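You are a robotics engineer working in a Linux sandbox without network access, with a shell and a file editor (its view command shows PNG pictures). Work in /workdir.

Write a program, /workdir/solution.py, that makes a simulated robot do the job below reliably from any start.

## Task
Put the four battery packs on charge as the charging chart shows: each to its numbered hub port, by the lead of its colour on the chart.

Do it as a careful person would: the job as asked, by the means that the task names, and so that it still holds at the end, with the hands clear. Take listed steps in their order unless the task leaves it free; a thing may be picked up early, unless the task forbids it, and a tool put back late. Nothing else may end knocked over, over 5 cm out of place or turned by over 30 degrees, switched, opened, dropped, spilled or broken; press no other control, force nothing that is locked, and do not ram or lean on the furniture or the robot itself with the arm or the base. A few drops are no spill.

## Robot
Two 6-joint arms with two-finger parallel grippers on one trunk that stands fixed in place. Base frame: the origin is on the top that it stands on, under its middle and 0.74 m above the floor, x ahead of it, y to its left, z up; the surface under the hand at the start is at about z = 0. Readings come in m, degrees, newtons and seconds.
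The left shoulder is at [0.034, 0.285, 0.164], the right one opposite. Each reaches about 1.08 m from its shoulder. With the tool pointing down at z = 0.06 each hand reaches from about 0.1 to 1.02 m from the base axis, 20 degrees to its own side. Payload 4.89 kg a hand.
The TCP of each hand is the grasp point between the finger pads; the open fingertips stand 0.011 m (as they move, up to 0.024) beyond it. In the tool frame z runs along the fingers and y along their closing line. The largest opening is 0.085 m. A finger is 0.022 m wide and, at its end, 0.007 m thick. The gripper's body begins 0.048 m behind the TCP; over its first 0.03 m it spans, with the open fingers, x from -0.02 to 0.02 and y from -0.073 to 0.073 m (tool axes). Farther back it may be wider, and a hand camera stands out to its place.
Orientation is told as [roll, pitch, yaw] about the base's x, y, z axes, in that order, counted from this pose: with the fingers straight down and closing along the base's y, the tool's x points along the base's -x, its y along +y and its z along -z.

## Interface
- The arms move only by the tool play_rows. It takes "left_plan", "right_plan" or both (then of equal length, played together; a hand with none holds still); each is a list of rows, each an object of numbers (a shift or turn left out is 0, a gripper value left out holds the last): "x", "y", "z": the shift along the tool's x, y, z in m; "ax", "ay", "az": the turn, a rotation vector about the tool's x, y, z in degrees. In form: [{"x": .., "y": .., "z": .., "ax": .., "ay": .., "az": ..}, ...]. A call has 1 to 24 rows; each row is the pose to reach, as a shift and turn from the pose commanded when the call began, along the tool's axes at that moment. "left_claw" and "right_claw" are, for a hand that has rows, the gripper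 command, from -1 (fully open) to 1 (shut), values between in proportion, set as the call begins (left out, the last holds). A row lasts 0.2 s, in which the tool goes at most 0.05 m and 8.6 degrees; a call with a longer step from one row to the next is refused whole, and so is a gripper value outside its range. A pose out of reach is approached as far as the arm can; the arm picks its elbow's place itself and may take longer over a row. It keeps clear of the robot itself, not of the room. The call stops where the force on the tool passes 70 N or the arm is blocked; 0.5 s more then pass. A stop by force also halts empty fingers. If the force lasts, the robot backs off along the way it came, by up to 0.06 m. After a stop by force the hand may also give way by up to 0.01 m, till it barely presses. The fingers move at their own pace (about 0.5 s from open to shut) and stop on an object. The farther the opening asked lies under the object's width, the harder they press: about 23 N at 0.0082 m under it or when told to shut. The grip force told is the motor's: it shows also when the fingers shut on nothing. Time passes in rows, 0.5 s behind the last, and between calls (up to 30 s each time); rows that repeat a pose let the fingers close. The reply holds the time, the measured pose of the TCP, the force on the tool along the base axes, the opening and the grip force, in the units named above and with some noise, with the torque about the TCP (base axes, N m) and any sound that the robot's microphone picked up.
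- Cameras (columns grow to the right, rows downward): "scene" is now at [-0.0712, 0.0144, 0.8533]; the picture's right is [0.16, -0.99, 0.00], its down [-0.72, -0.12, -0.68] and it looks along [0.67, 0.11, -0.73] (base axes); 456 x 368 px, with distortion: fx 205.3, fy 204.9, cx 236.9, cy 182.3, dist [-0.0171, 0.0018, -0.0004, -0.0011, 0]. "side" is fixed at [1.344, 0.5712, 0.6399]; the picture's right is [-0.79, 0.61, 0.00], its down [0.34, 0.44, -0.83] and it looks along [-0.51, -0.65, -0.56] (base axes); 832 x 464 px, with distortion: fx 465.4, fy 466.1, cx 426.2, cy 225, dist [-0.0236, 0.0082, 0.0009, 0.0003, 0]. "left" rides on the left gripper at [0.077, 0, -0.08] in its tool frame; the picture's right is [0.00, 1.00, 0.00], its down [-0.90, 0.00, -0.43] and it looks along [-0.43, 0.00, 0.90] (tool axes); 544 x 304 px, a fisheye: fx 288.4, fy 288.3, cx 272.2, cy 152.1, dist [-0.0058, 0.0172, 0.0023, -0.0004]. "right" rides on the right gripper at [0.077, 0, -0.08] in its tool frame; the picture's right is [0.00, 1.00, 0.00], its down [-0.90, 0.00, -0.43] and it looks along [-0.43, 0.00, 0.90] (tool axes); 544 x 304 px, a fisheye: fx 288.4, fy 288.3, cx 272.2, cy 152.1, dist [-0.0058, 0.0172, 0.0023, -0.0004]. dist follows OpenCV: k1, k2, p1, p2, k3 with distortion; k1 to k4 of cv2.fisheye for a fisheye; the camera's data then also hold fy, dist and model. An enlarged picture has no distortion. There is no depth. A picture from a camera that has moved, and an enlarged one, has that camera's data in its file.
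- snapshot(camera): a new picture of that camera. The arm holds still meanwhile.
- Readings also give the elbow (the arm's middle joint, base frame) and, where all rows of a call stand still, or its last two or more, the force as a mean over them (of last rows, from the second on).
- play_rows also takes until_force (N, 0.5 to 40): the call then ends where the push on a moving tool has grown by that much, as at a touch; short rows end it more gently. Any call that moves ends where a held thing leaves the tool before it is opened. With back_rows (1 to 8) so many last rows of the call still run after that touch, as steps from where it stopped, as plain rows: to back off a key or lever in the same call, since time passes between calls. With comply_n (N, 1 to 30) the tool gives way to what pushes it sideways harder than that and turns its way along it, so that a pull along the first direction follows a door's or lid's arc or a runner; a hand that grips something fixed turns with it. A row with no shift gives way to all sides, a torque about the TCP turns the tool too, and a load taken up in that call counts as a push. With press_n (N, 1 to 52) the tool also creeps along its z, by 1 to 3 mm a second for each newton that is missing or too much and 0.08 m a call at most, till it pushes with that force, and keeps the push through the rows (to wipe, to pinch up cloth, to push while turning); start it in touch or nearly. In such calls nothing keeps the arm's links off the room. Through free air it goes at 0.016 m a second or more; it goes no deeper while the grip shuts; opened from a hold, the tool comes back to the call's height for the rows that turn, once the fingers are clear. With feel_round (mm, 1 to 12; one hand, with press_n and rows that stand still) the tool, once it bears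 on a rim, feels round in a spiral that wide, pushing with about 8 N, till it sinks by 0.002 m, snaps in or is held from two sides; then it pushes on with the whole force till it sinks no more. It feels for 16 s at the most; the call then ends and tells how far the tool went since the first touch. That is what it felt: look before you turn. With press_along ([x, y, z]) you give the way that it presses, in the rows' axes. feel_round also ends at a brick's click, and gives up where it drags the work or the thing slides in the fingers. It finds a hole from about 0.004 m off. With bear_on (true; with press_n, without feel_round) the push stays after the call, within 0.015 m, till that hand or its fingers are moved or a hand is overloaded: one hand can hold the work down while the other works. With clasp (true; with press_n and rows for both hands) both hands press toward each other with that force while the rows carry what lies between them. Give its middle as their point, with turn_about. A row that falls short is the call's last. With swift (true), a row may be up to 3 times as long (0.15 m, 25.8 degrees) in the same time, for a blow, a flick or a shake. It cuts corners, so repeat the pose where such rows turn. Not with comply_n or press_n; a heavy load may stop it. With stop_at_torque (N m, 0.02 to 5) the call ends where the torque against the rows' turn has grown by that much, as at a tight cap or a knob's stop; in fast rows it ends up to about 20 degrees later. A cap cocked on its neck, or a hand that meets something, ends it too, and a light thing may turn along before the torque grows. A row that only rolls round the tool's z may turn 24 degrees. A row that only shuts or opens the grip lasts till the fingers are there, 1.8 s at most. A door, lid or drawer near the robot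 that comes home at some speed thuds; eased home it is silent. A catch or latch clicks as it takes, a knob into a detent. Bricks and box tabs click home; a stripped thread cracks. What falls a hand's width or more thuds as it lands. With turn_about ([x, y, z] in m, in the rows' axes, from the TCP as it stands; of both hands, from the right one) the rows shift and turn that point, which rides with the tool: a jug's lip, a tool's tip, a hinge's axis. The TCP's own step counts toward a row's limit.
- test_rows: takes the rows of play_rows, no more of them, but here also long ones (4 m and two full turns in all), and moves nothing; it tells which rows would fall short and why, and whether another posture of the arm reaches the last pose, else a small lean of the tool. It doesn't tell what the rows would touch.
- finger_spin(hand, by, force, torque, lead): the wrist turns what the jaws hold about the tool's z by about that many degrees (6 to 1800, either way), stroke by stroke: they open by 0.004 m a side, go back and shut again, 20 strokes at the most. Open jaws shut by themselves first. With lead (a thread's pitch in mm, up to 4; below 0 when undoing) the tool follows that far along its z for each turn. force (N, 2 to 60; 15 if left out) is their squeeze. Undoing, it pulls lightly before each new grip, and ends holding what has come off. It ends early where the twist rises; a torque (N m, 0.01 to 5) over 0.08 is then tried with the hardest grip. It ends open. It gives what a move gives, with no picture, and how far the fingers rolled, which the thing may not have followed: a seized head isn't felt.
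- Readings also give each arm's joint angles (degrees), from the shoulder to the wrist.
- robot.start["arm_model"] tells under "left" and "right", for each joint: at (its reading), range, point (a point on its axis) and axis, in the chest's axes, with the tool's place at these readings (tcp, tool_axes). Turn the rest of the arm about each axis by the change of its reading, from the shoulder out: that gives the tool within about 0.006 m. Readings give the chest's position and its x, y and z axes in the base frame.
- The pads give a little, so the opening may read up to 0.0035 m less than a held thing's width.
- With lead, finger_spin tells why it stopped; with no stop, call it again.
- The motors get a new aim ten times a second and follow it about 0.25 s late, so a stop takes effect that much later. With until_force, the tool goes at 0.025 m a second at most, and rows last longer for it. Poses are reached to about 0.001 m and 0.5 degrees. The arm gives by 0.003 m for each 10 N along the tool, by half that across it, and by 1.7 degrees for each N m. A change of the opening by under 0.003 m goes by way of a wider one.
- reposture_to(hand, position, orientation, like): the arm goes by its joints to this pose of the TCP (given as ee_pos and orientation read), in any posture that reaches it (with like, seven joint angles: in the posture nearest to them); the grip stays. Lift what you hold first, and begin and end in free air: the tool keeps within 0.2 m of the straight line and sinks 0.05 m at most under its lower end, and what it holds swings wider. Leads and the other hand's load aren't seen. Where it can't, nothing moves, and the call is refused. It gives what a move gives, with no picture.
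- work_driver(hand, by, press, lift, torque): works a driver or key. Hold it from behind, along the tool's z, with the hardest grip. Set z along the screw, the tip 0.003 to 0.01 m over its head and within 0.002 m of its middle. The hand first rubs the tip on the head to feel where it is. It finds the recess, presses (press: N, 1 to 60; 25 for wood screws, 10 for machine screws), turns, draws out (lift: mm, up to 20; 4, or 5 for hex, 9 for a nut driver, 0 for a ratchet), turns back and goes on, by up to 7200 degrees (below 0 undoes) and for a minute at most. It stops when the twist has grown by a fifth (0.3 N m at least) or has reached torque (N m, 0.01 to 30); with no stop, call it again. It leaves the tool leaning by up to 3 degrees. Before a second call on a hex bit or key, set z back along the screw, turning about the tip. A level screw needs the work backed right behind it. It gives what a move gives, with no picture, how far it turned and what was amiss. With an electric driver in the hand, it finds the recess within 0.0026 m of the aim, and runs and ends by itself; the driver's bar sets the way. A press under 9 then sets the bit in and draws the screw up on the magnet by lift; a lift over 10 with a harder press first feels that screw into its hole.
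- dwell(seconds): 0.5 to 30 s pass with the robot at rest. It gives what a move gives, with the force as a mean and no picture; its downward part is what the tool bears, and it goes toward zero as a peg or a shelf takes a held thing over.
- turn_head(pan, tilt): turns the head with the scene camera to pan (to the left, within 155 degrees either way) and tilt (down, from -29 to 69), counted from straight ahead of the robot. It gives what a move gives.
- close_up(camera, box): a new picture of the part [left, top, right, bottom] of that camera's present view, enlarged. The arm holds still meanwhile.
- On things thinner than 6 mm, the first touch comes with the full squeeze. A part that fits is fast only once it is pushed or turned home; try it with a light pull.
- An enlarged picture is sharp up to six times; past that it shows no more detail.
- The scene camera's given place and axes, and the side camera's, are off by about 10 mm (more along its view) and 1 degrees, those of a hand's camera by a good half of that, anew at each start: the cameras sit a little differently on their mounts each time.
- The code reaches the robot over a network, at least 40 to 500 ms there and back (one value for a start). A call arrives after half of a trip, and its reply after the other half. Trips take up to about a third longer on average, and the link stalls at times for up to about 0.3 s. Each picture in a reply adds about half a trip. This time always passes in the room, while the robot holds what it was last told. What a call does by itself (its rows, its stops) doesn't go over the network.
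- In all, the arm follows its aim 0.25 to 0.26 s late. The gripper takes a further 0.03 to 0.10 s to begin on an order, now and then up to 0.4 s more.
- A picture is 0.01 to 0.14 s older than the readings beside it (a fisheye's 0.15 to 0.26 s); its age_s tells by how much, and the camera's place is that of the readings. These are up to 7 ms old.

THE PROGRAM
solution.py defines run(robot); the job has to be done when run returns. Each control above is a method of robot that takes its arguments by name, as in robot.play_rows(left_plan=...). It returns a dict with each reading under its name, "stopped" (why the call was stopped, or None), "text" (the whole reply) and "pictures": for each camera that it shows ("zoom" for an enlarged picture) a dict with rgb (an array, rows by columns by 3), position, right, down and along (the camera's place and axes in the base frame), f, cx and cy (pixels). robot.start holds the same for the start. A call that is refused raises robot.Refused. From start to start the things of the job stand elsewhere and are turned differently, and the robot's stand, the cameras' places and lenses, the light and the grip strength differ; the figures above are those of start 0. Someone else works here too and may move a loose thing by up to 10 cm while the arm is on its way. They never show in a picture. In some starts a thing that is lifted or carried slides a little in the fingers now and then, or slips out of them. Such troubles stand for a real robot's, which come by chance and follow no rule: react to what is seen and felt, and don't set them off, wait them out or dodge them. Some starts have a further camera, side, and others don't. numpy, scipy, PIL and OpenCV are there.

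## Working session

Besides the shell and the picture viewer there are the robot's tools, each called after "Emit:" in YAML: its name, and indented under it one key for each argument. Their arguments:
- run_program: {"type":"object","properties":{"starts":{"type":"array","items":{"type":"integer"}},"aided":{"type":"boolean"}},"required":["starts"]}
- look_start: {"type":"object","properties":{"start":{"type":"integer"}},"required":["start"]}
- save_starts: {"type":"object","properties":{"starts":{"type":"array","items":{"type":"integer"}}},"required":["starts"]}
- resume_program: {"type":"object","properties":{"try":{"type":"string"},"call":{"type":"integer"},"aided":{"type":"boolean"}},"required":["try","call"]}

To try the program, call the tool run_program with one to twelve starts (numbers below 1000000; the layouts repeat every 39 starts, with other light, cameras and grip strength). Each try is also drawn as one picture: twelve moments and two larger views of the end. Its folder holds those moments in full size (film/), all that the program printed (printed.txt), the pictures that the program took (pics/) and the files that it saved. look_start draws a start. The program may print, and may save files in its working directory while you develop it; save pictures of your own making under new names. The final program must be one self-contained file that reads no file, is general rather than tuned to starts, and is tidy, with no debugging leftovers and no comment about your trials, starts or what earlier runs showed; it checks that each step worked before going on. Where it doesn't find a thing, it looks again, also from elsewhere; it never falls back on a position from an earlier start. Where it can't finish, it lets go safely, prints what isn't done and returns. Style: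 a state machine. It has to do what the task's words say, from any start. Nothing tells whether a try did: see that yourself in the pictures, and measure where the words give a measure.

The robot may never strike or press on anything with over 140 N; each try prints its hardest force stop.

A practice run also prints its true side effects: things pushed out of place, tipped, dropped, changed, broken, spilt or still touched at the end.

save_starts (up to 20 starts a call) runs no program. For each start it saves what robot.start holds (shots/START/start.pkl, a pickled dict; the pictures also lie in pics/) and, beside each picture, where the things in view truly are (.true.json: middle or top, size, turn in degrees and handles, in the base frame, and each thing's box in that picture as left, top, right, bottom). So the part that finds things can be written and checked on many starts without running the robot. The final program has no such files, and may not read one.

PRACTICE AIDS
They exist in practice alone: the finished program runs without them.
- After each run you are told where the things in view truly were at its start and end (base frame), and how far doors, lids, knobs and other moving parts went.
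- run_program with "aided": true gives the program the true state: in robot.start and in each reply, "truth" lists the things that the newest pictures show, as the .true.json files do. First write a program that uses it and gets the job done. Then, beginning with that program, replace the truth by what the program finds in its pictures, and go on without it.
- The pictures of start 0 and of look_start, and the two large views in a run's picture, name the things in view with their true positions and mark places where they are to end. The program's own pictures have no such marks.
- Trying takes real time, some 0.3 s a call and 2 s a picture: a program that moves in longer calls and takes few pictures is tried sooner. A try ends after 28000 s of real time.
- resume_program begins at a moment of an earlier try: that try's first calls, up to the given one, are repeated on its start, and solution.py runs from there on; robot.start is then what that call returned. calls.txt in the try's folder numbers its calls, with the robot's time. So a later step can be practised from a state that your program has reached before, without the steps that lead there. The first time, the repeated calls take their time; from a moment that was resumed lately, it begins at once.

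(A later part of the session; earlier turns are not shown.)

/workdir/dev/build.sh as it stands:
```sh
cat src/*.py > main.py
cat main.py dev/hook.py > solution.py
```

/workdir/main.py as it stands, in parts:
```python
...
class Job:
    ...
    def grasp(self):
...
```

View /workdir/runs/035_start281/film.png

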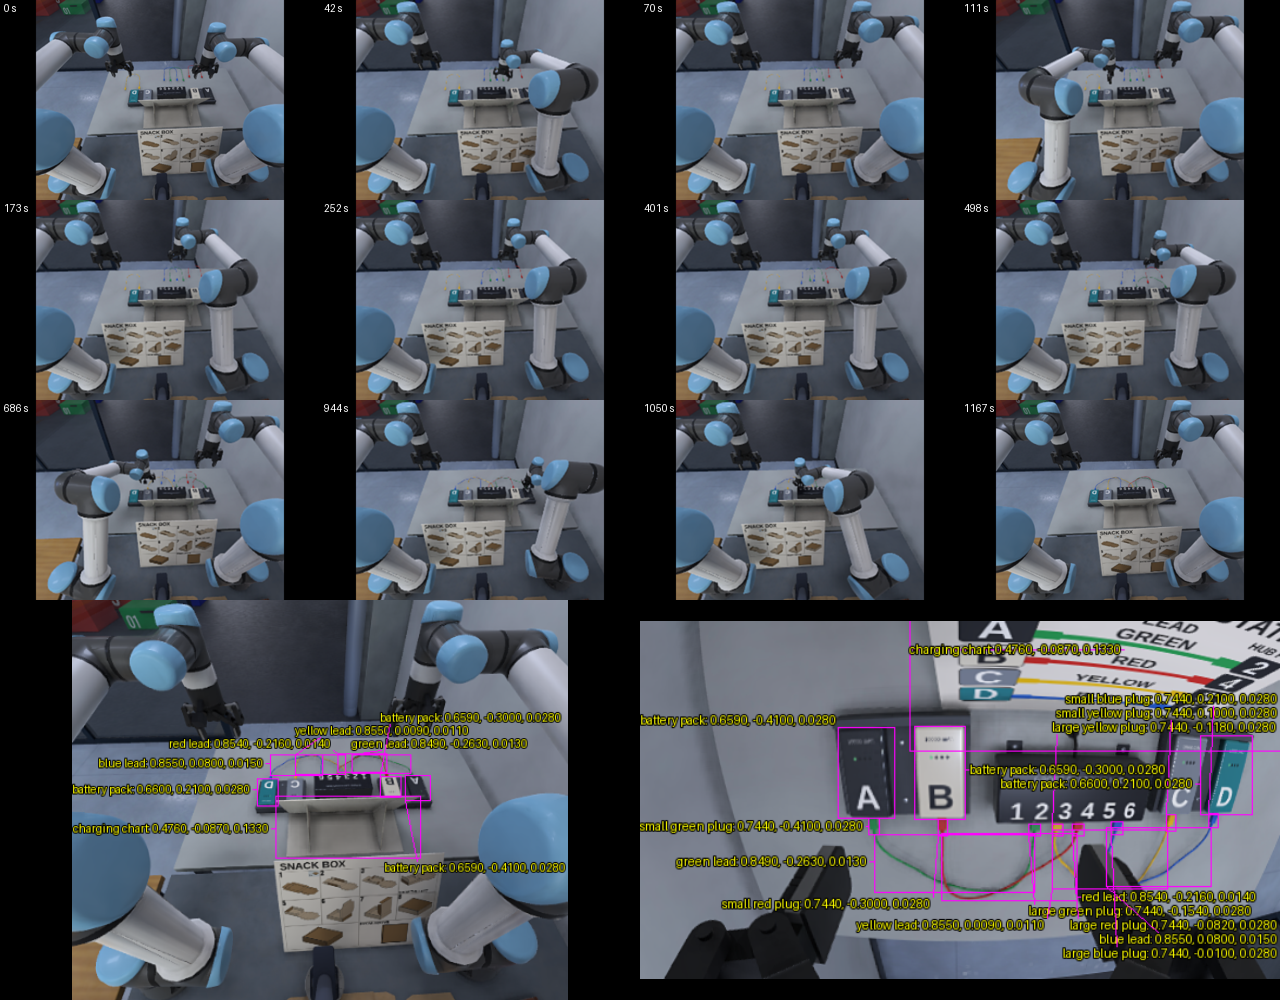

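Emit:
run_program:
  starts: [285,286,287,288,289,290,291,292,293,294,295,296]

```text
start 285: the program ran to its end; ended at 1263 s after 699 calls; force stops 0; side effects: none; picture: runs/036_start285/film.png
truly, at the start (base frame, m): green lead middle [0.99, -0.166, 0.002]; large green plug middle [0.858, -0.126, 0.005], turned 99.0 degrees; small green plug middle [0.878, -0.249, 0.004], turned 100.0 degrees; red lead middle [0.908, -0.364, 0.002]; large red plug middle [0.784, -0.303, 0.005], turned 91.0 degrees; small red plug middle [0.786, -0.427, 0.004], turned 91.0 degrees; yellow lead middle [0.899, 0.231, 0.002]; large yellow plug middle [0.788, 0.149, 0.005], turned 100.0 degrees; small yellow plug middle [0.767, 0.271, 0.004], turned 100.0 degrees; blue lead middle [0.908, -0.098, 0.003]; large blue plug middle [0.777, -0.127, 0.005], turned 78.0 degrees; small blue plug middle [0.801, -0.006, 0.004], turned 75.0 degrees; charging chart middle [0.473, -0.167, 0.133], turned 90.0 degrees; battery pack middle [0.66, -0.3, 0.028], turned 90.0 degrees; battery pack middle [0.66, 0.1, 0.028], turned 90.0 degrees; battery pack middle [0.66, 0.21, 0.028], turned 90.0 degrees
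truly, at the end (base frame, m): green lead middle [0.852, -0.269, 0.014]; large green plug middle [0.744, -0.154, 0.028], turned 90.0 degrees; small green plug middle [0.744, -0.41, 0.028], turned 90.0 degrees; red lead middle [0.854, -0.213, 0.011]; large red plug middle [0.744, -0.082, 0.028], turned 90.0 degrees; small red plug middle [0.744, -0.299, 0.028], turned 90.0 degrees; yellow lead middle [0.857, 0.006, 0.015]; large yellow plug middle [0.744, -0.118, 0.028], turned 90.0 degrees; small yellow plug middle [0.744, 0.101, 0.028], turned 90.0 degrees; blue lead middle [0.853, 0.077, 0.011]; large blue plug middle [0.744, -0.01, 0.028], turned 90.0 degrees; small blue plug middle [0.744, 0.21, 0.028], turned 90.0 degrees; charging chart middle [0.473, -0.167, 0.133], turned 90.0 degrees; battery pack middle [0.66, -0.3, 0.028], turned 90.0 degrees; battery pack middle [0.66, 0.21, 0.028], turned 90.0 degrees; battery pack middle [0.66, -0.41, 0.028], turned 90.0 degrees
truly, parts that move: brown snack box left back ear turns from 90 (shut) to 0 (open) degrees: 0 at the start, 0 to 0 on the way, 0 at the end; brown snack box left side turns from 90 (shut) to 0 (open) degrees: 0 at the start, 0 to 0 on the way, 0 at the end; brown snack box left front ear turns from 90 (shut) to 0 (open) degrees: -0 at the start, -0 to -0 on the way, -0 at the end
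chart: pack A by the green lead to port 2, pack B by the red lead to port 4, pack C by the yellow lead to port 3, pack D by the blue lead to port 6
lift: the fingers do not hold the small green plug (gap 0.0 mm)
all packs are on charge as the chart shows

start 286: the program ran to its end; ended at 2654 s after 1800 calls; force stops 0; side effects: none; picture: runs/036_start286/film.png
truly, at the start (base frame, m): green lead middle [0.984, -0.049, 0.003]; large green plug middle [0.847, -0.05, 0.005], turned 117.0 degrees; small green plug middle [0.902, -0.16, 0.004], turned 117.0 degrees; red lead middle [0.925, -0.336, 0.002]; large red plug middle [0.811, -0.258, 0.005], turned 82.0 degrees; small red plug middle [0.794, -0.381, 0.004], turned 82.0 degrees; yellow lead middle [0.998, 0.18, 0.003]; large yellow plug middle [0.9, 0.076, 0.005], turned 112.0 degrees; small yellow plug middle [0.864, 0.204, 0.004], turned 107.0 degrees; blue lead middle [0.955, 0.038, 0.003]; large blue plug middle [0.817, 0.03, 0.005], turned 66.0 degrees; small blue plug middle [0.867, 0.144, 0.004], turned 67.0 degrees; battery pack middle [0.66, -0.25, 0.028], turned 90.0 degrees; battery pack middle [0.66, -0.36, 0.028], turned 90.0 degrees; battery pack middle [0.66, 0.15, 0.028], turned 90.0 degrees; charging chart middle [0.461, -0.05, 0.133], turned 90.0 degrees
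truly, at the end (base frame, m): green lead middle [0.865, -0.216, 0.011]; large green plug middle [0.799, -0.034, 0.011], turned 37.0 degrees; small green plug middle [0.744, -0.36, 0.028], turned 90.0 degrees; red lead middle [0.854, -0.154, 0.013]; large red plug middle [0.744, -0.032, 0.028], turned 90.0 degrees; small red plug middle [0.744, -0.25, 0.028], turned 90.0 degrees; yellow lead middle [0.859, 0.044, 0.013]; large yellow plug middle [0.744, -0.068, 0.028], turned 90.0 degrees; small yellow plug middle [0.744, 0.15, 0.028], turned 90.0 degrees; blue lead middle [0.859, 0.152, 0.014]; large blue plug middle [0.744, 0.04, 0.028], turned 90.0 degrees; small blue plug middle [0.744, 0.26, 0.028], turned 90.0 degrees; battery pack middle [0.66, 0.26, 0.028], turned 90.0 degrees; battery pack middle [0.659, -0.25, 0.028], turned 90.0 degrees; battery pack middle [0.659, -0.36, 0.028], turned 90.0 degrees; charging chart middle [0.461, -0.05, 0.133], turned 90.0 degrees
truly, parts that move: brown snack box left back ear turns from 90 (shut) to 0 (open) degrees: 0 at the start, 0 to 0 on the way, 0 at the end; brown snack box left side turns from 90 (shut) to 0 (open) degrees: 0 at the start, 0 to 0 on the way, 0 at the end
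chart: pack A by the green lead to port 2, pack B by the red lead to port 4, pack C by the yellow lead to port 3, pack D by the blue lead to port 6
grasp: the fingers came down on something at the large blue plug
inspect: there is no place to lay the large green plug
inspect: there is no place to lay the large green plug
grasp: the fingers do not hold the large green plug (gap 18.3 mm)
grasp: the fingers came down on something at the large red plug
inspect: the fingers find no room at the large green plug
grasp: the fingers do not hold the large red plug (gap 18.5 mm)
grasp: the fingers do not hold the large blue plug (gap 0.0 mm)
inspect_socket: the large blue plug is not in its socket
not done: the large green plug is not in port 2

start 287: the program ran to its end; ended at 1187 s after 715 calls; force stops 0; side effects: none; picture: runs/036_start287/film.png
truly, at the start (base frame, m): green lead middle [0.977, -0.077, 0.003]; large green plug middle [0.841, -0.049, 0.005], turned 104.0 degrees; small green plug middle [0.873, -0.168, 0.005], turned 109.0 degrees; red lead middle [0.922, -0.415, 0.002]; large red plug middle [0.797, -0.355, 0.005], turned 91.0 degrees; small red plug middle [0.8, -0.479, 0.004], turned 91.0 degrees; yellow lead middle [0.942, 0.329, 0.002]; large yellow plug middle [0.827, 0.252, 0.005], turned 97.0 degrees; small yellow plug middle [0.813, 0.375, 0.004], turned 97.0 degrees; blue lead middle [0.954, -0.101, 0.004]; large blue plug middle [0.818, -0.124, 0.005], turned 73.0 degrees; small blue plug middle [0.854, -0.003, 0.005], turned 72.0 degrees; battery pack middle [0.66, -0.36, 0.028], turned 90.0 degrees; battery pack middle [0.66, -0.25, 0.028], turned 90.0 degrees; charging chart middle [0.468, -0.033, 0.133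], turned 90.0 degrees; battery pack middle [0.66, 0.15, 0.028], turned 90.0 degrees
truly, at the end (base frame, m): green lead middle [0.854, -0.231, 0.012]; large green plug middle [0.744, -0.104, 0.028], turned 90.0 degrees; small green plug middle [0.744, -0.36, 0.028], turned 90.0 degrees; red lead middle [0.86, -0.141, 0.013]; large red plug middle [0.744, -0.032, 0.028], turned 90.0 degrees; small red plug middle [0.744, -0.25, 0.028], turned 90.0 degrees; yellow lead middle [0.86, 0.043, 0.014]; large yellow plug middle [0.744, -0.068, 0.028], turned 90.0 degrees; small yellow plug middle [0.744, 0.151, 0.028], turned 90.0 degrees; blue lead middle [0.859, 0.148, 0.013]; large blue plug middle [0.744, 0.04, 0.029], turned 90.0 degrees; small blue plug middle [0.744, 0.26, 0.028], turned 90.0 degrees; battery pack middle [0.66, -0.25, 0.028], turned 90.0 degrees; battery pack middle [0.66, 0.26, 0.028], turned 90.0 degrees; battery pack middle [0.66, -0.36, 0.028], turned 90.0 degrees; battery pack middle [0.66, 0.15, 0.028], turned 90.0 degrees
truly, parts that move: brown snack box left back ear turns from 90 (shut) to 0 (open) degrees: 0 at the start, 0 to 0 on the way, 0 at the end; brown snack box left side turns from 90 (shut) to 0 (open) degrees: 0 at the start, 0 to 0 on the way, 0 at the end
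chart: pack A by the green lead to port 2, pack B by the red lead to port 4, pack C by the yellow lead to port 3, pack D by the blue lead to port 6
all packs are on charge as the chart shows

start 288: the program ran to its end; ended at 761 s after 520 calls; force stops 0; side effects: none; picture: runs/036_start288/film.png
truly, at the start (base frame, m): green lead middle [0.946, -0.207, 0.002]; large green plug middle [0.835, -0.124, 0.005], turned 80.0 degrees; small green plug middle [0.813, -0.246, 0.004], turned 80.0 degrees; red lead middle [0.987, -0.339, 0.002]; large red plug middle [0.849, -0.336, 0.005], turned 115.0 degrees; small red plug middle [0.902, -0.448, 0.004], turned 115.0 degrees; yellow lead middle [0.911, 0.273, 0.002]; large yellow plug middle [0.775, 0.247, 0.005], turned 74.0 degrees; small yellow plug middle [0.81, 0.366, 0.004], turned 74.0 degrees; blue lead middle [0.951, -0.031, 0.002]; large blue plug middle [0.813, -0.032, 0.005], turned 64.0 degrees; small blue plug middle [0.868, 0.079, 0.004], turned 64.0 degrees; charging chart middle [0.461, -0.05, 0.133], turned 90.0 degrees; battery pack middle [0.66, -0.25, 0.028], turned 90.0 degrees; battery pack middle [0.66, 0.15, 0.028], turned 90.0 degrees; battery pack middle [0.66, 0.26, 0.028], turned 90.0 degrees
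truly, at the end (base frame, m): green lead middle [0.854, -0.233, 0.012]; large green plug middle [0.744, -0.104, 0.028], turned 90.0 degrees; small green plug middle [0.744, -0.36, 0.028], turned 90.0 degrees; red lead middle [0.86, -0.14, 0.012]; large red plug middle [0.744, -0.032, 0.028], turned 90.0 degrees; small red plug middle [0.744, -0.25, 0.028], turned 90.0 degrees; yellow lead middle [0.859, 0.046, 0.013]; large yellow plug middle [0.744, -0.068, 0.028], turned 90.0 degrees; small yellow plug middle [0.744, 0.15, 0.028], turned 90.0 degrees; blue lead middle [0.86, 0.148, 0.013]; large blue plug middle [0.744, 0.04, 0.028], turned 90.0 degrees; small blue plug middle [0.744, 0.26, 0.028], turned 90.0 degrees; battery pack middle [0.66, 0.26, 0.028], turned 90.0 degrees; battery pack middle [0.66, -0.25, 0.028], turned 90.0 degrees; battery pack middle [0.659, -0.36, 0.028], turned 90.0 degrees; charging chart middle [0.461, -0.05, 0.133], turned 90.0 degrees
truly, parts that move: brown snack box left back ear turns from 90 (shut) to 0 (open) degrees: 0 at the start, 0 to 0 on the way, 0 at the end; brown snack box left side turns from 90 (shut) to 0 (open) degrees: 0 at the start, 0 to 0 on the way, 0 at the end; brown snack box left front ear turns from 90 (shut) to 0 (open) degrees: -0 at the start, -0 to -0 on the way, -0 at the end
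chart: pack A by the green lead to port 2, pack B by the red lead to port 4, pack C by the yellow lead to port 3, pack D by the blue lead to port 6
all packs are on charge as the chart shows

start 289: the program ran to its end; ended at 1232 s after 747 calls; force stops 0; side effects: none; picture: runs/036_start289/film.png
truly, at the start (base frame, m): green lead middle [0.962, -0.076, 0.002]; large green plug middle [0.836, -0.021, 0.005], turned 93.0 degrees; small green plug middle [0.842, -0.145, 0.004], turned 93.0 degrees; red lead middle [0.905, -0.385, 0.002]; large red plug middle [0.814, -0.281, 0.005], turned 68.0 degrees; small red plug middle [0.767, -0.395, 0.004], turned 68.0 degrees; yellow lead middle [0.886, 0.415, 0.002]; large yellow plug middle [0.809, 0.3, 0.005], turned 119.0 degrees; small yellow plug middle [0.748, 0.409, 0.004], turned 119.0 degrees; blue lead middle [0.947, 0.108, 0.002]; large blue plug middle [0.822, 0.048, 0.005], turned 89.0 degrees; small blue plug middle [0.825, 0.172, 0.004], turned 89.0 degrees; battery pack middle [0.66, -0.2, 0.028], turned 90.0 degrees; battery pack middle [0.66, -0.31, 0.028], turned 90.0 degrees; charging chart middle [0.469, 0.04, 0.133], turned 88.0 degrees; battery pack middle [0.66, 0.2, 0.028], turned 90.0 degrees
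truly, at the end (base frame, m): green lead middle [0.854, -0.18, 0.014]; large green plug middle [0.744, -0.054, 0.028], turned 90.0 degrees; small green plug middle [0.744, -0.31, 0.028], turned 90.0 degrees; red lead middle [0.859, -0.098, 0.012]; large red plug middle [0.744, 0.018, 0.028], turned 90.0 degrees; small red plug middle [0.744, -0.2, 0.028], turned 90.0 degrees; yellow lead middle [0.859, 0.092, 0.012]; large yellow plug middle [0.744, -0.018, 0.028], turned 90.0 degrees; small yellow plug middle [0.744, 0.2, 0.028], turned 90.0 degrees; blue lead middle [0.859, 0.198, 0.013]; large blue plug middle [0.744, 0.09, 0.028], turned 90.0 degrees; small blue plug middle [0.744, 0.31, 0.028], turned 90.0 degrees; battery pack middle [0.66, 0.31, 0.028], turned 90.0 degrees; battery pack middle [0.659, -0.31, 0.028], turned 90.0 degrees; battery pack middle [0.66, 0.2, 0.028], turned 90.0 degrees; battery pack middle [0.659, -0.2, 0.028], turned 90.0 degrees
truly, parts that move: brown snack box left back ear turns from 90 (shut) to 0 (open) degrees: 0 at the start, 0 to 0 on the way, 0 at the end; brown snack box left side turns from 90 (shut) to 0 (open) degrees: 0 at the start, 0 to 0 on the way, 0 at the end
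chart: pack A by the green lead to port 2, pack B by the red lead to port 4, pack C by the yellow lead to port 3, pack D by the blue lead to port 6
inspect_socket: the small yellow plug is not in its socket
all packs are on charge as the chart shows

start 290: the program ran to its end; ended at 837 s after 550 calls; force stops 0; side effects: none; picture: runs/036_start290/film.png
truly, at the start (base frame, m): green lead middle [0.979, -0.16, 0.002]; large green plug middle [0.869, -0.075, 0.005], turned 79.0 degrees; small green plug middle [0.846, -0.197, 0.004], turned 79.0 degrees; red lead middle [0.965, -0.318, 0.002]; large red plug middle [0.826, -0.321, 0.005], turned 118.0 degrees; small red plug middle [0.885, -0.431, 0.004], turned 118.0 degrees; yellow lead middle [1.006, 0.332, 0.002]; large yellow plug middle [0.93, 0.217, 0.005], turned 120.0 degrees; small yellow plug middle [0.868, 0.325, 0.004], turned 120.0 degrees; blue lead middle [0.936, 0.051, 0.002]; large blue plug middle [0.811, -0.009, 0.005], turned 89.0 degrees; small blue plug middle [0.813, 0.115, 0.004], turned 89.0 degrees; battery pack middle [0.66, -0.25, 0.028], turned 90.0 degrees; battery pack middle [0.66, -0.36, 0.028], turned 90.0 degrees; charging chart middle [0.473, -0.047, 0.133], turned 92.0 degrees; battery pack middle [0.66, 0.26, 0.028], turned 90.0 degrees
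truly, at the end (base frame, m): green lead middle [0.854, -0.23, 0.013]; large green plug middle [0.744, -0.104, 0.028], turned 90.0 degrees; small green plug middle [0.744, -0.36, 0.028], turned 90.0 degrees; red lead middle [0.859, -0.148, 0.012]; large red plug middle [0.744, -0.032, 0.028], turned 90.0 degrees; small red plug middle [0.744, -0.25, 0.028], turned 90.0 degrees; yellow lead middle [0.859, 0.045, 0.013]; large yellow plug middle [0.744, -0.068, 0.028], turned 90.0 degrees; small yellow plug middle [0.744, 0.151, 0.028], turned 90.0 degrees; blue lead middle [0.859, 0.149, 0.013]; large blue plug middle [0.744, 0.04, 0.028], turned 90.0 degrees; small blue plug middle [0.744, 0.261, 0.028], turned 90.0 degrees; battery pack middle [0.659, -0.25, 0.028], turned 90.0 degrees; battery pack middle [0.66, 0.26, 0.028], turned 90.0 degrees; charging chart middle [0.473, -0.047, 0.133], turned 92.0 degrees; battery pack middle [0.659, -0.36, 0.028], turned 90.0 degrees
truly, parts that move: brown snack box left back ear turns from 90 (shut) to 0 (open) degrees: 0 at the start, 0 to 0 on the way, 0 at the end; brown snack box left side turns from 90 (shut) to 0 (open) degrees: 0 at the start, 0 to 0 on the way, 0 at the end; brown snack box left front ear turns from 90 (shut) to 0 (open) degrees: -0 at the start, -0 to -0 on the way, -0 at the end
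chart: pack A by the green lead to port 2, pack B by the red lead to port 4, pack C by the yellow lead to port 3, pack D by the blue lead to port 6
all packs are on charge as the chart shows

start 291: the program ran to its end; ended at 1020 s after 570 calls; force stops 0; side effects: none; picture: runs/036_start291/film.png
truly, at the start (base frame, m): green lead middle [0.991, -0.134, 0.002]; large green plug middle [0.888, -0.039, 0.005], turned 76.0 degrees; small green plug middle [0.856, -0.162, 0.004], turned 75.0 degrees; red lead middle [0.893, -0.461, 0.002]; large red plug middle [0.793, -0.365, 0.005], turned 73.0 degrees; small red plug middle [0.757, -0.483, 0.004], turned 73.0 degrees; yellow lead middle [0.939, 0.247, 0.002]; large yellow plug middle [0.801, 0.256, 0.005], turned 60.0 degrees; small yellow plug middle [0.864, 0.363, 0.004], turned 60.0 degrees; blue lead middle [0.94, -0.004, 0.003]; large blue plug middle [0.816, -0.068, 0.005], turned 87.0 degrees; small blue plug middle [0.817, 0.056, 0.004], turned 90.0 degrees; battery pack middle [0.66, 0.26, 0.028], turned 90.0 degrees; battery pack middle [0.66, 0.15, 0.028], turned 90.0 degrees; battery pack middle [0.66, -0.25, 0.028], turned 90.0 degrees; battery pack middle [0.66, -0.36, 0.028], turned 90.0 degrees
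truly, at the end (base frame, m): green lead middle [0.852, -0.219, 0.014]; large green plug middle [0.744, -0.104, 0.028], turned 90.0 degrees; small green plug middle [0.744, -0.361, 0.028], turned 90.0 degrees; red lead middle [0.854, -0.165, 0.011]; large red plug middle [0.744, -0.032, 0.028], turned 90.0 degrees; small red plug middle [0.744, -0.251, 0.028], turned 90.0 degrees; yellow lead middle [0.859, 0.045, 0.012]; large yellow plug middle [0.744, -0.068, 0.028], turned 90.0 degrees; small yellow plug middle [0.744, 0.15, 0.028], turned 90.0 degrees; blue lead middle [0.859, 0.147, 0.013]; large blue plug middle [0.744, 0.04, 0.028], turned 90.0 degrees; small blue plug middle [0.744, 0.26, 0.028], turned 90.0 degrees; battery pack middle [0.66, 0.26, 0.028], turned 90.0 degrees; battery pack middle [0.659, -0.25, 0.028], turned 90.0 degrees; battery pack middle [0.659, -0.36, 0.028], turned 90.0 degrees; battery pack middle [0.66, 0.15, 0.028], turned 90.0 degrees
truly, parts that move: brown snack box left back ear turns from 90 (shut) to 0 (open) degrees: 0 at the start, 0 to 0 on the way, 0 at the end; brown snack box left side turns from 90 (shut) to 0 (open) degrees: 0 at the start, 0 to 0 on the way, 0 at the end; brown snack box left front ear turns from 90 (shut) to 0 (open) degrees: -0 at the start, -0 to -0 on the way, -0 at the end
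chart: pack A by the green lead to port 2, pack B by the red lead to port 4, pack C by the yellow lead to port 3, pack D by the blue lead to port 6
all packs are on charge as the chart shows

start 292: the program ran to its end; ended at 1192 s after 681 calls; force stops 0; side effects: none; picture: runs/036_start292/film.png
truly, at the start (base frame, m): green lead middle [1.001, -0.115, 0.002]; large green plug middle [0.877, -0.052, 0.005], turned 90.0 degrees; small green plug middle [0.878, -0.176, 0.004], turned 90.0 degrees; red lead middle [0.968, -0.382, 0.002]; large red plug middle [0.858, -0.297, 0.005], turned 79.0 degrees; small red plug middle [0.835, -0.419, 0.004], turned 79.0 degrees; yellow lead middle [0.992, 0.342, 0.002]; large yellow plug middle [0.919, 0.225, 0.005], turned 121.0 degrees; small yellow plug middle [0.855, 0.331, 0.004], turned 121.0 degrees; blue lead middle [0.924, -0.078, 0.002]; large blue plug middle [0.787, -0.062, 0.005], turned 57.0 degrees; small blue plug middle [0.855, 0.042, 0.004], turned 57.0 degrees; battery pack middle [0.66, -0.25, 0.028], turned 90.0 degrees; charging chart middle [0.469, -0.038, 0.133], turned 88.0 degrees; battery pack middle [0.66, -0.36, 0.028], turned 90.0 degrees; battery pack middle [0.66, 0.26, 0.028], turned 90.0 degrees
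truly, at the end (base frame, m): green lead middle [0.846, -0.21, 0.011]; large green plug middle [0.744, -0.104, 0.028], turned 90.0 degrees; small green plug middle [0.744, -0.36, 0.028], turned 90.0 degrees; red lead middle [0.855, -0.163, 0.013]; large red plug middle [0.744, -0.032, 0.028], turned 90.0 degrees; small red plug middle [0.744, -0.25, 0.028], turned 90.0 degrees; yellow lead middle [0.859, 0.041, 0.012]; large yellow plug middle [0.744, -0.068, 0.028], turned 90.0 degrees; small yellow plug middle [0.744, 0.15, 0.028], turned 90.0 degrees; blue lead middle [0.859, 0.148, 0.012]; large blue plug middle [0.744, 0.04, 0.028], turned 90.0 degrees; small blue plug middle [0.744, 0.26, 0.028], turned 90.0 degrees; battery pack middle [0.66, 0.26, 0.028], turned 90.0 degrees; battery pack middle [0.659, -0.25, 0.028], turned 90.0 degrees; battery pack middle [0.659, -0.36, 0.028], turned 90.0 degrees; battery pack middle [0.66, 0.15, 0.028], turned 90.0 degrees
truly, parts that move: brown snack box left back ear turns from 90 (shut) to 0 (open) degrees: 0 at the start, 0 to 0 on the way, 0 at the end; brown snack box left side turns from 90 (shut) to 0 (open) degrees: 0 at the start, 0 to 0 on the way, 0 at the end; brown snack box left front ear turns from 90 (shut) to 0 (open) degrees: -0 at the start, -0 to -0 on the way, -0 at the end
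chart: pack A by the green lead to port 2, pack B by the red lead to port 4, pack C by the yellow lead to port 3, pack D by the blue lead to port 6
lift: the right arm met something
all packs are on charge as the chart shows

start 293: the program ran to its end; ended at 955 s after 554 calls; force stops 0; side effects: none; picture: runs/036_start293/film.png
truly, at the start (base frame, m): green lead middle [0.916, -0.215, 0.002]; large green plug middle [0.802, -0.138, 0.005], turned 83.0 degrees; small green plug middle [0.786, -0.261, 0.004], turned 83.0 degrees; red lead middle [0.959, -0.397, 0.002]; large red plug middle [0.839, -0.33, 0.005], turned 88.0 degrees; small red plug middle [0.834, -0.454, 0.004], turned 88.0 degrees; yellow lead middle [0.934, 0.274, 0.002]; large yellow plug middle [0.814, 0.206, 0.005], turned 93.0 degrees; small yellow plug middle [0.808, 0.329, 0.004], turned 93.0 degrees; blue lead middle [0.943, 0.012, 0.002]; large blue plug middle [0.808, -0.02, 0.005], turned 77.0 degrees; small blue plug middle [0.837, 0.101, 0.004], turned 77.0 degrees; battery pack middle [0.66, 0.26, 0.028], turned 90.0 degrees; battery pack middle [0.66, 0.15, 0.028], turned 90.0 degrees; charging chart middle [0.468, -0.05, 0.133], turned 90.0 degrees; battery pack middle [0.66, -0.25, 0.028], turned 90.0 degrees
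truly, at the end (base frame, m): green lead middle [0.854, -0.233, 0.012]; large green plug middle [0.744, -0.104, 0.028], turned 90.0 degrees; small green plug middle [0.744, -0.36, 0.028], turned 90.0 degrees; red lead middle [0.86, -0.141, 0.013]; large red plug middle [0.744, -0.032, 0.028], turned 90.0 degrees; small red plug middle [0.744, -0.25, 0.028], turned 90.0 degrees; yellow lead middle [0.856, 0.058, 0.015]; large yellow plug middle [0.744, -0.068, 0.028], turned 90.0 degrees; small yellow plug middle [0.744, 0.149, 0.028], turned 90.0 degrees; blue lead middle [0.854, 0.127, 0.012]; large blue plug middle [0.744, 0.04, 0.028], turned 90.0 degrees; small blue plug middle [0.744, 0.26, 0.028], turned 90.0 degrees; battery pack middle [0.66, 0.26, 0.028], turned 90.0 degrees; battery pack middle [0.659, -0.25, 0.028], turned 90.0 degrees; battery pack middle [0.659, -0.36, 0.028], turned 90.0 degrees; charging chart middle [0.468, -0.05, 0.133], turned 90.0 degrees
truly, parts that move: brown snack box left back ear turns from 90 (shut) to 0 (open) degrees: 0 at the start, 0 to 0 on the way, 0 at the end; brown snack box left side turns from 90 (shut) to 0 (open) degrees: 0 at the start, 0 to 0 on the way, 0 at the end
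chart: pack A by the green lead to port 2, pack B by the red lead to port 4, pack C by the yellow lead to port 3, pack D by the blue lead to port 6
all packs are on charge as the chart shows

start 294: the program ran to its end; ended at 878 s after 629 calls; force stops 0; side effects: none; picture: runs/036_start294/film.png
truly, at the start (base frame, m): green lead middle [0.919, -0.052, 0.002]; large green plug middle [0.781, -0.042, 0.005], turned 113.0 degrees; small green plug middle [0.829, -0.157, 0.004], turned 113.0 degrees; red lead middle [0.945, -0.304, 0.002]; large red plug middle [0.813, -0.262, 0.005], turned 99.0 degrees; small red plug middle [0.833, -0.384, 0.004], turned 99.0 degrees; yellow lead middle [0.916, 0.358, 0.002]; large yellow plug middle [0.778, 0.363, 0.005], turned 61.0 degrees; small yellow plug middle [0.838, 0.471, 0.004], turned 61.0 degrees; blue lead middle [0.903, 0.16, 0.002]; large blue plug middle [0.778, 0.1, 0.005], turned 89.0 degrees; small blue plug middle [0.781, 0.224, 0.004], turned 89.0 degrees; charging chart middle [0.468, 0.125, 0.133], turned 89.0 degrees; battery pack middle [0.66, -0.15, 0.028], turned 90.0 degrees; battery pack middle [0.66, -0.26, 0.028], turned 90.0 degrees; battery pack middle [0.66, 0.25, 0.028], turned 90.0 degrees
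truly, at the end (base frame, m): green lead middle [0.854, -0.131, 0.012]; large green plug middle [0.744, -0.004, 0.028], turned 90.0 degrees; small green plug middle [0.744, -0.261, 0.028], turned 90.0 degrees; red lead middle [0.86, -0.041, 0.013]; large red plug middle [0.744, 0.068, 0.028], turned 90.0 degrees; small red plug middle [0.744, -0.151, 0.028], turned 90.0 degrees; yellow lead middle [0.859, 0.14, 0.013]; large yellow plug middle [0.744, 0.032, 0.028], turned 90.0 degrees; small yellow plug middle [0.744, 0.251, 0.028], turned 90.0 degrees; blue lead middle [0.86, 0.251, 0.013]; large blue plug middle [0.744, 0.14, 0.028], turned 90.0 degrees; small blue plug middle [0.744, 0.36, 0.028], turned 90.0 degrees; charging chart middle [0.468, 0.125, 0.133], turned 89.0 degrees; battery pack middle [0.66, -0.26, 0.028], turned 90.0 degrees; battery pack middle [0.66, 0.25, 0.028], turned 90.0 degrees; battery pack middle [0.66, 0.36, 0.028], turned 90.0 degrees
truly, parts that move: brown snack box left side turns from 90 (shut) to 0 (open) degrees: 0 at the start, 0 to 0 on the way, 0 at the end
chart: pack A by the green lead to port 2, pack B by the red lead to port 4, pack C by the yellow lead to port 3, pack D by the blue lead to port 6
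all packs are on charge as the chart shows

start 295: the program ran to its end; ended at 998 s after 557 calls; force stops 0; side effects: none; picture: runs/036_start295/film.png
truly, at the start (base frame, m): green lead middle [0.956, -0.231, 0.002]; large green plug middle [0.859, -0.133, 0.005], turned 71.0 degrees; small green plug middle [0.819, -0.25, 0.004], turned 71.0 degrees; red lead middle [0.919, -0.388, 0.002]; large red plug middle [0.784, -0.357, 0.005], turned 104.0 degrees; small red plug middle [0.813, -0.477, 0.004], turned 104.0 degrees; yellow lead middle [0.928, 0.326, 0.002]; large yellow plug middle [0.813, 0.25, 0.005], turned 96.0 degrees; small yellow plug middle [0.799, 0.374, 0.004], turned 96.0 degrees; blue lead middle [0.978, 0.102, 0.002]; large blue plug middle [0.91, -0.018, 0.005], turned 124.0 degrees; small blue plug middle [0.841, 0.085, 0.004], turned 124.0 degrees; charging chart middle [0.461, -0.05, 0.133], turned 90.0 degrees; battery pack middle [0.66, 0.26, 0.028], turned 90.0 degrees; battery pack middle [0.66, -0.25, 0.028], turned 90.0 degrees; battery pack middle [0.66, 0.15, 0.028], turned 90.0 degrees
truly, at the end (base frame, m): green lead middle [0.854, -0.23, 0.012]; large green plug middle [0.744, -0.104, 0.028], turned 90.0 degrees; small green plug middle [0.744, -0.36, 0.028], turned 90.0 degrees; red lead middle [0.859, -0.145, 0.013]; large red plug middle [0.744, -0.032, 0.028], turned 90.0 degrees; small red plug middle [0.744, -0.25, 0.028], turned 90.0 degrees; yellow lead middle [0.859, 0.045, 0.013]; large yellow plug middle [0.744, -0.068, 0.028], turned 90.0 degrees; small yellow plug middle [0.744, 0.15, 0.028], turned 90.0 degrees; blue lead middle [0.859, 0.147, 0.014]; large blue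 plug middle [0.744, 0.04, 0.028], turned 90.0 degrees; small blue plug middle [0.744, 0.26, 0.028], turned 90.0 degrees; battery pack middle [0.66, 0.26, 0.028], turned 90.0 degrees; battery pack middle [0.659, -0.25, 0.028], turned 90.0 degrees; battery pack middle [0.659, -0.36, 0.028], turned 90.0 degrees; charging chart middle [0.461, -0.05, 0.133], turned 90.0 degrees
truly, parts that move: brown snack box left back ear turns from 90 (shut) to 0 (open) degrees: 0 at the start, 0 to 0 on the way, 0 at the end; brown snack box left side turns from 90 (shut) to 0 (open) degrees: 0 at the start, 0 to 0 on the way, 0 at the end
chart: pack A by the green lead to port 2, pack B by the red lead to port 4, pack C by the yellow lead to port 3, pack D by the blue lead to port 6
all packs are on charge as the chart shows

start 296: the program ran to its end; ended at 809 s after 564 calls; force stops 0; side effects: none; picture: runs/036_start296/film.png
truly, at the start (base frame, m): green lead middle [0.962, -0.033, 0.004]; large green plug middle [0.824, -0.049, 0.005], turned 124.0 degrees; small green plug middle [0.893, -0.152, 0.004], turned 123.0 degrees; red lead middle [0.933, -0.318, 0.002]; large red plug middle [0.795, -0.314, 0.005], turned 115.0 degrees; small red plug middle [0.848, -0.426, 0.004], turned 115.0 degrees; yellow lead middle [1.031, 0.186, 0.0]; large yellow plug middle [0.893, 0.185, 0.005], turned 64.0 degrees; small yellow plug middle [0.948, 0.296, 0.004], turned 64.0 degrees; blue lead middle [0.922, 0.031, 0.002]; large blue plug middle [0.787, 0.014, 0.005], turned 70.0 degrees; small blue plug middle [0.826, 0.132, 0.004], turned 72.0 degrees; charging chart middle [0.468, -0.046, 0.133], turned 90.0 degrees; battery pack middle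 [0.66, -0.25, 0.028], turned 90.0 degrees; battery pack middle [0.66, -0.36, 0.028], turned 90.0 degrees; battery pack middle [0.66, 0.15, 0.028], turned 90.0 degrees
truly, at the end (base frame, m): green lead middle [0.852, -0.221, 0.012]; large green plug middle [0.744, -0.104, 0.028], turned 90.0 degrees; small green plug middle [0.744, -0.36, 0.028], turned 90.0 degrees; red lead middle [0.855, -0.16, 0.014]; large red plug middle [0.744, -0.032, 0.028], turned 90.0 degrees; small red plug middle [0.744, -0.25, 0.028], turned 90.0 degrees; yellow lead middle [0.854, 0.065, 0.015]; large yellow plug middle [0.744, -0.068, 0.028], turned 90.0 degrees; small yellow plug middle [0.744, 0.15, 0.028], turned 90.0 degrees; blue lead middle [0.854, 0.128, 0.012]; large blue plug middle [0.744, 0.04, 0.028], turned 90.0 degrees; small blue plug middle [0.744, 0.26, 0.028], turned 90.0 degrees; battery pack middle [0.66, 0.26, 0.028], turned 90.0 degrees; battery pack middle [0.66, -0.25, 0.028], turned 90.0 degrees; battery pack middle [0.659, -0.36, 0.028], turned 90.0 degrees; charging chart middle [0.468, -0.046, 0.133], turned 90.0 degrees
truly, parts that move: brown snack box left back ear turns from 90 (shut) to 0 (open) degrees: 0 at the start, 0 to 0 on the way, 0 at the end; brown snack box left side turns from 90 (shut) to 0 (open) degrees: 0 at the start, 0 to 0 on the way, 0 at the end
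chart: pack A by the green lead to port 2, pack B by the red lead to port 4, pack C by the yellow lead to port 3, pack D by the blue lead to port 6
grasp: the fingers do not hold the large yellow plug (gap 2.0 mm)
all packs are on charge as the chart shows
```

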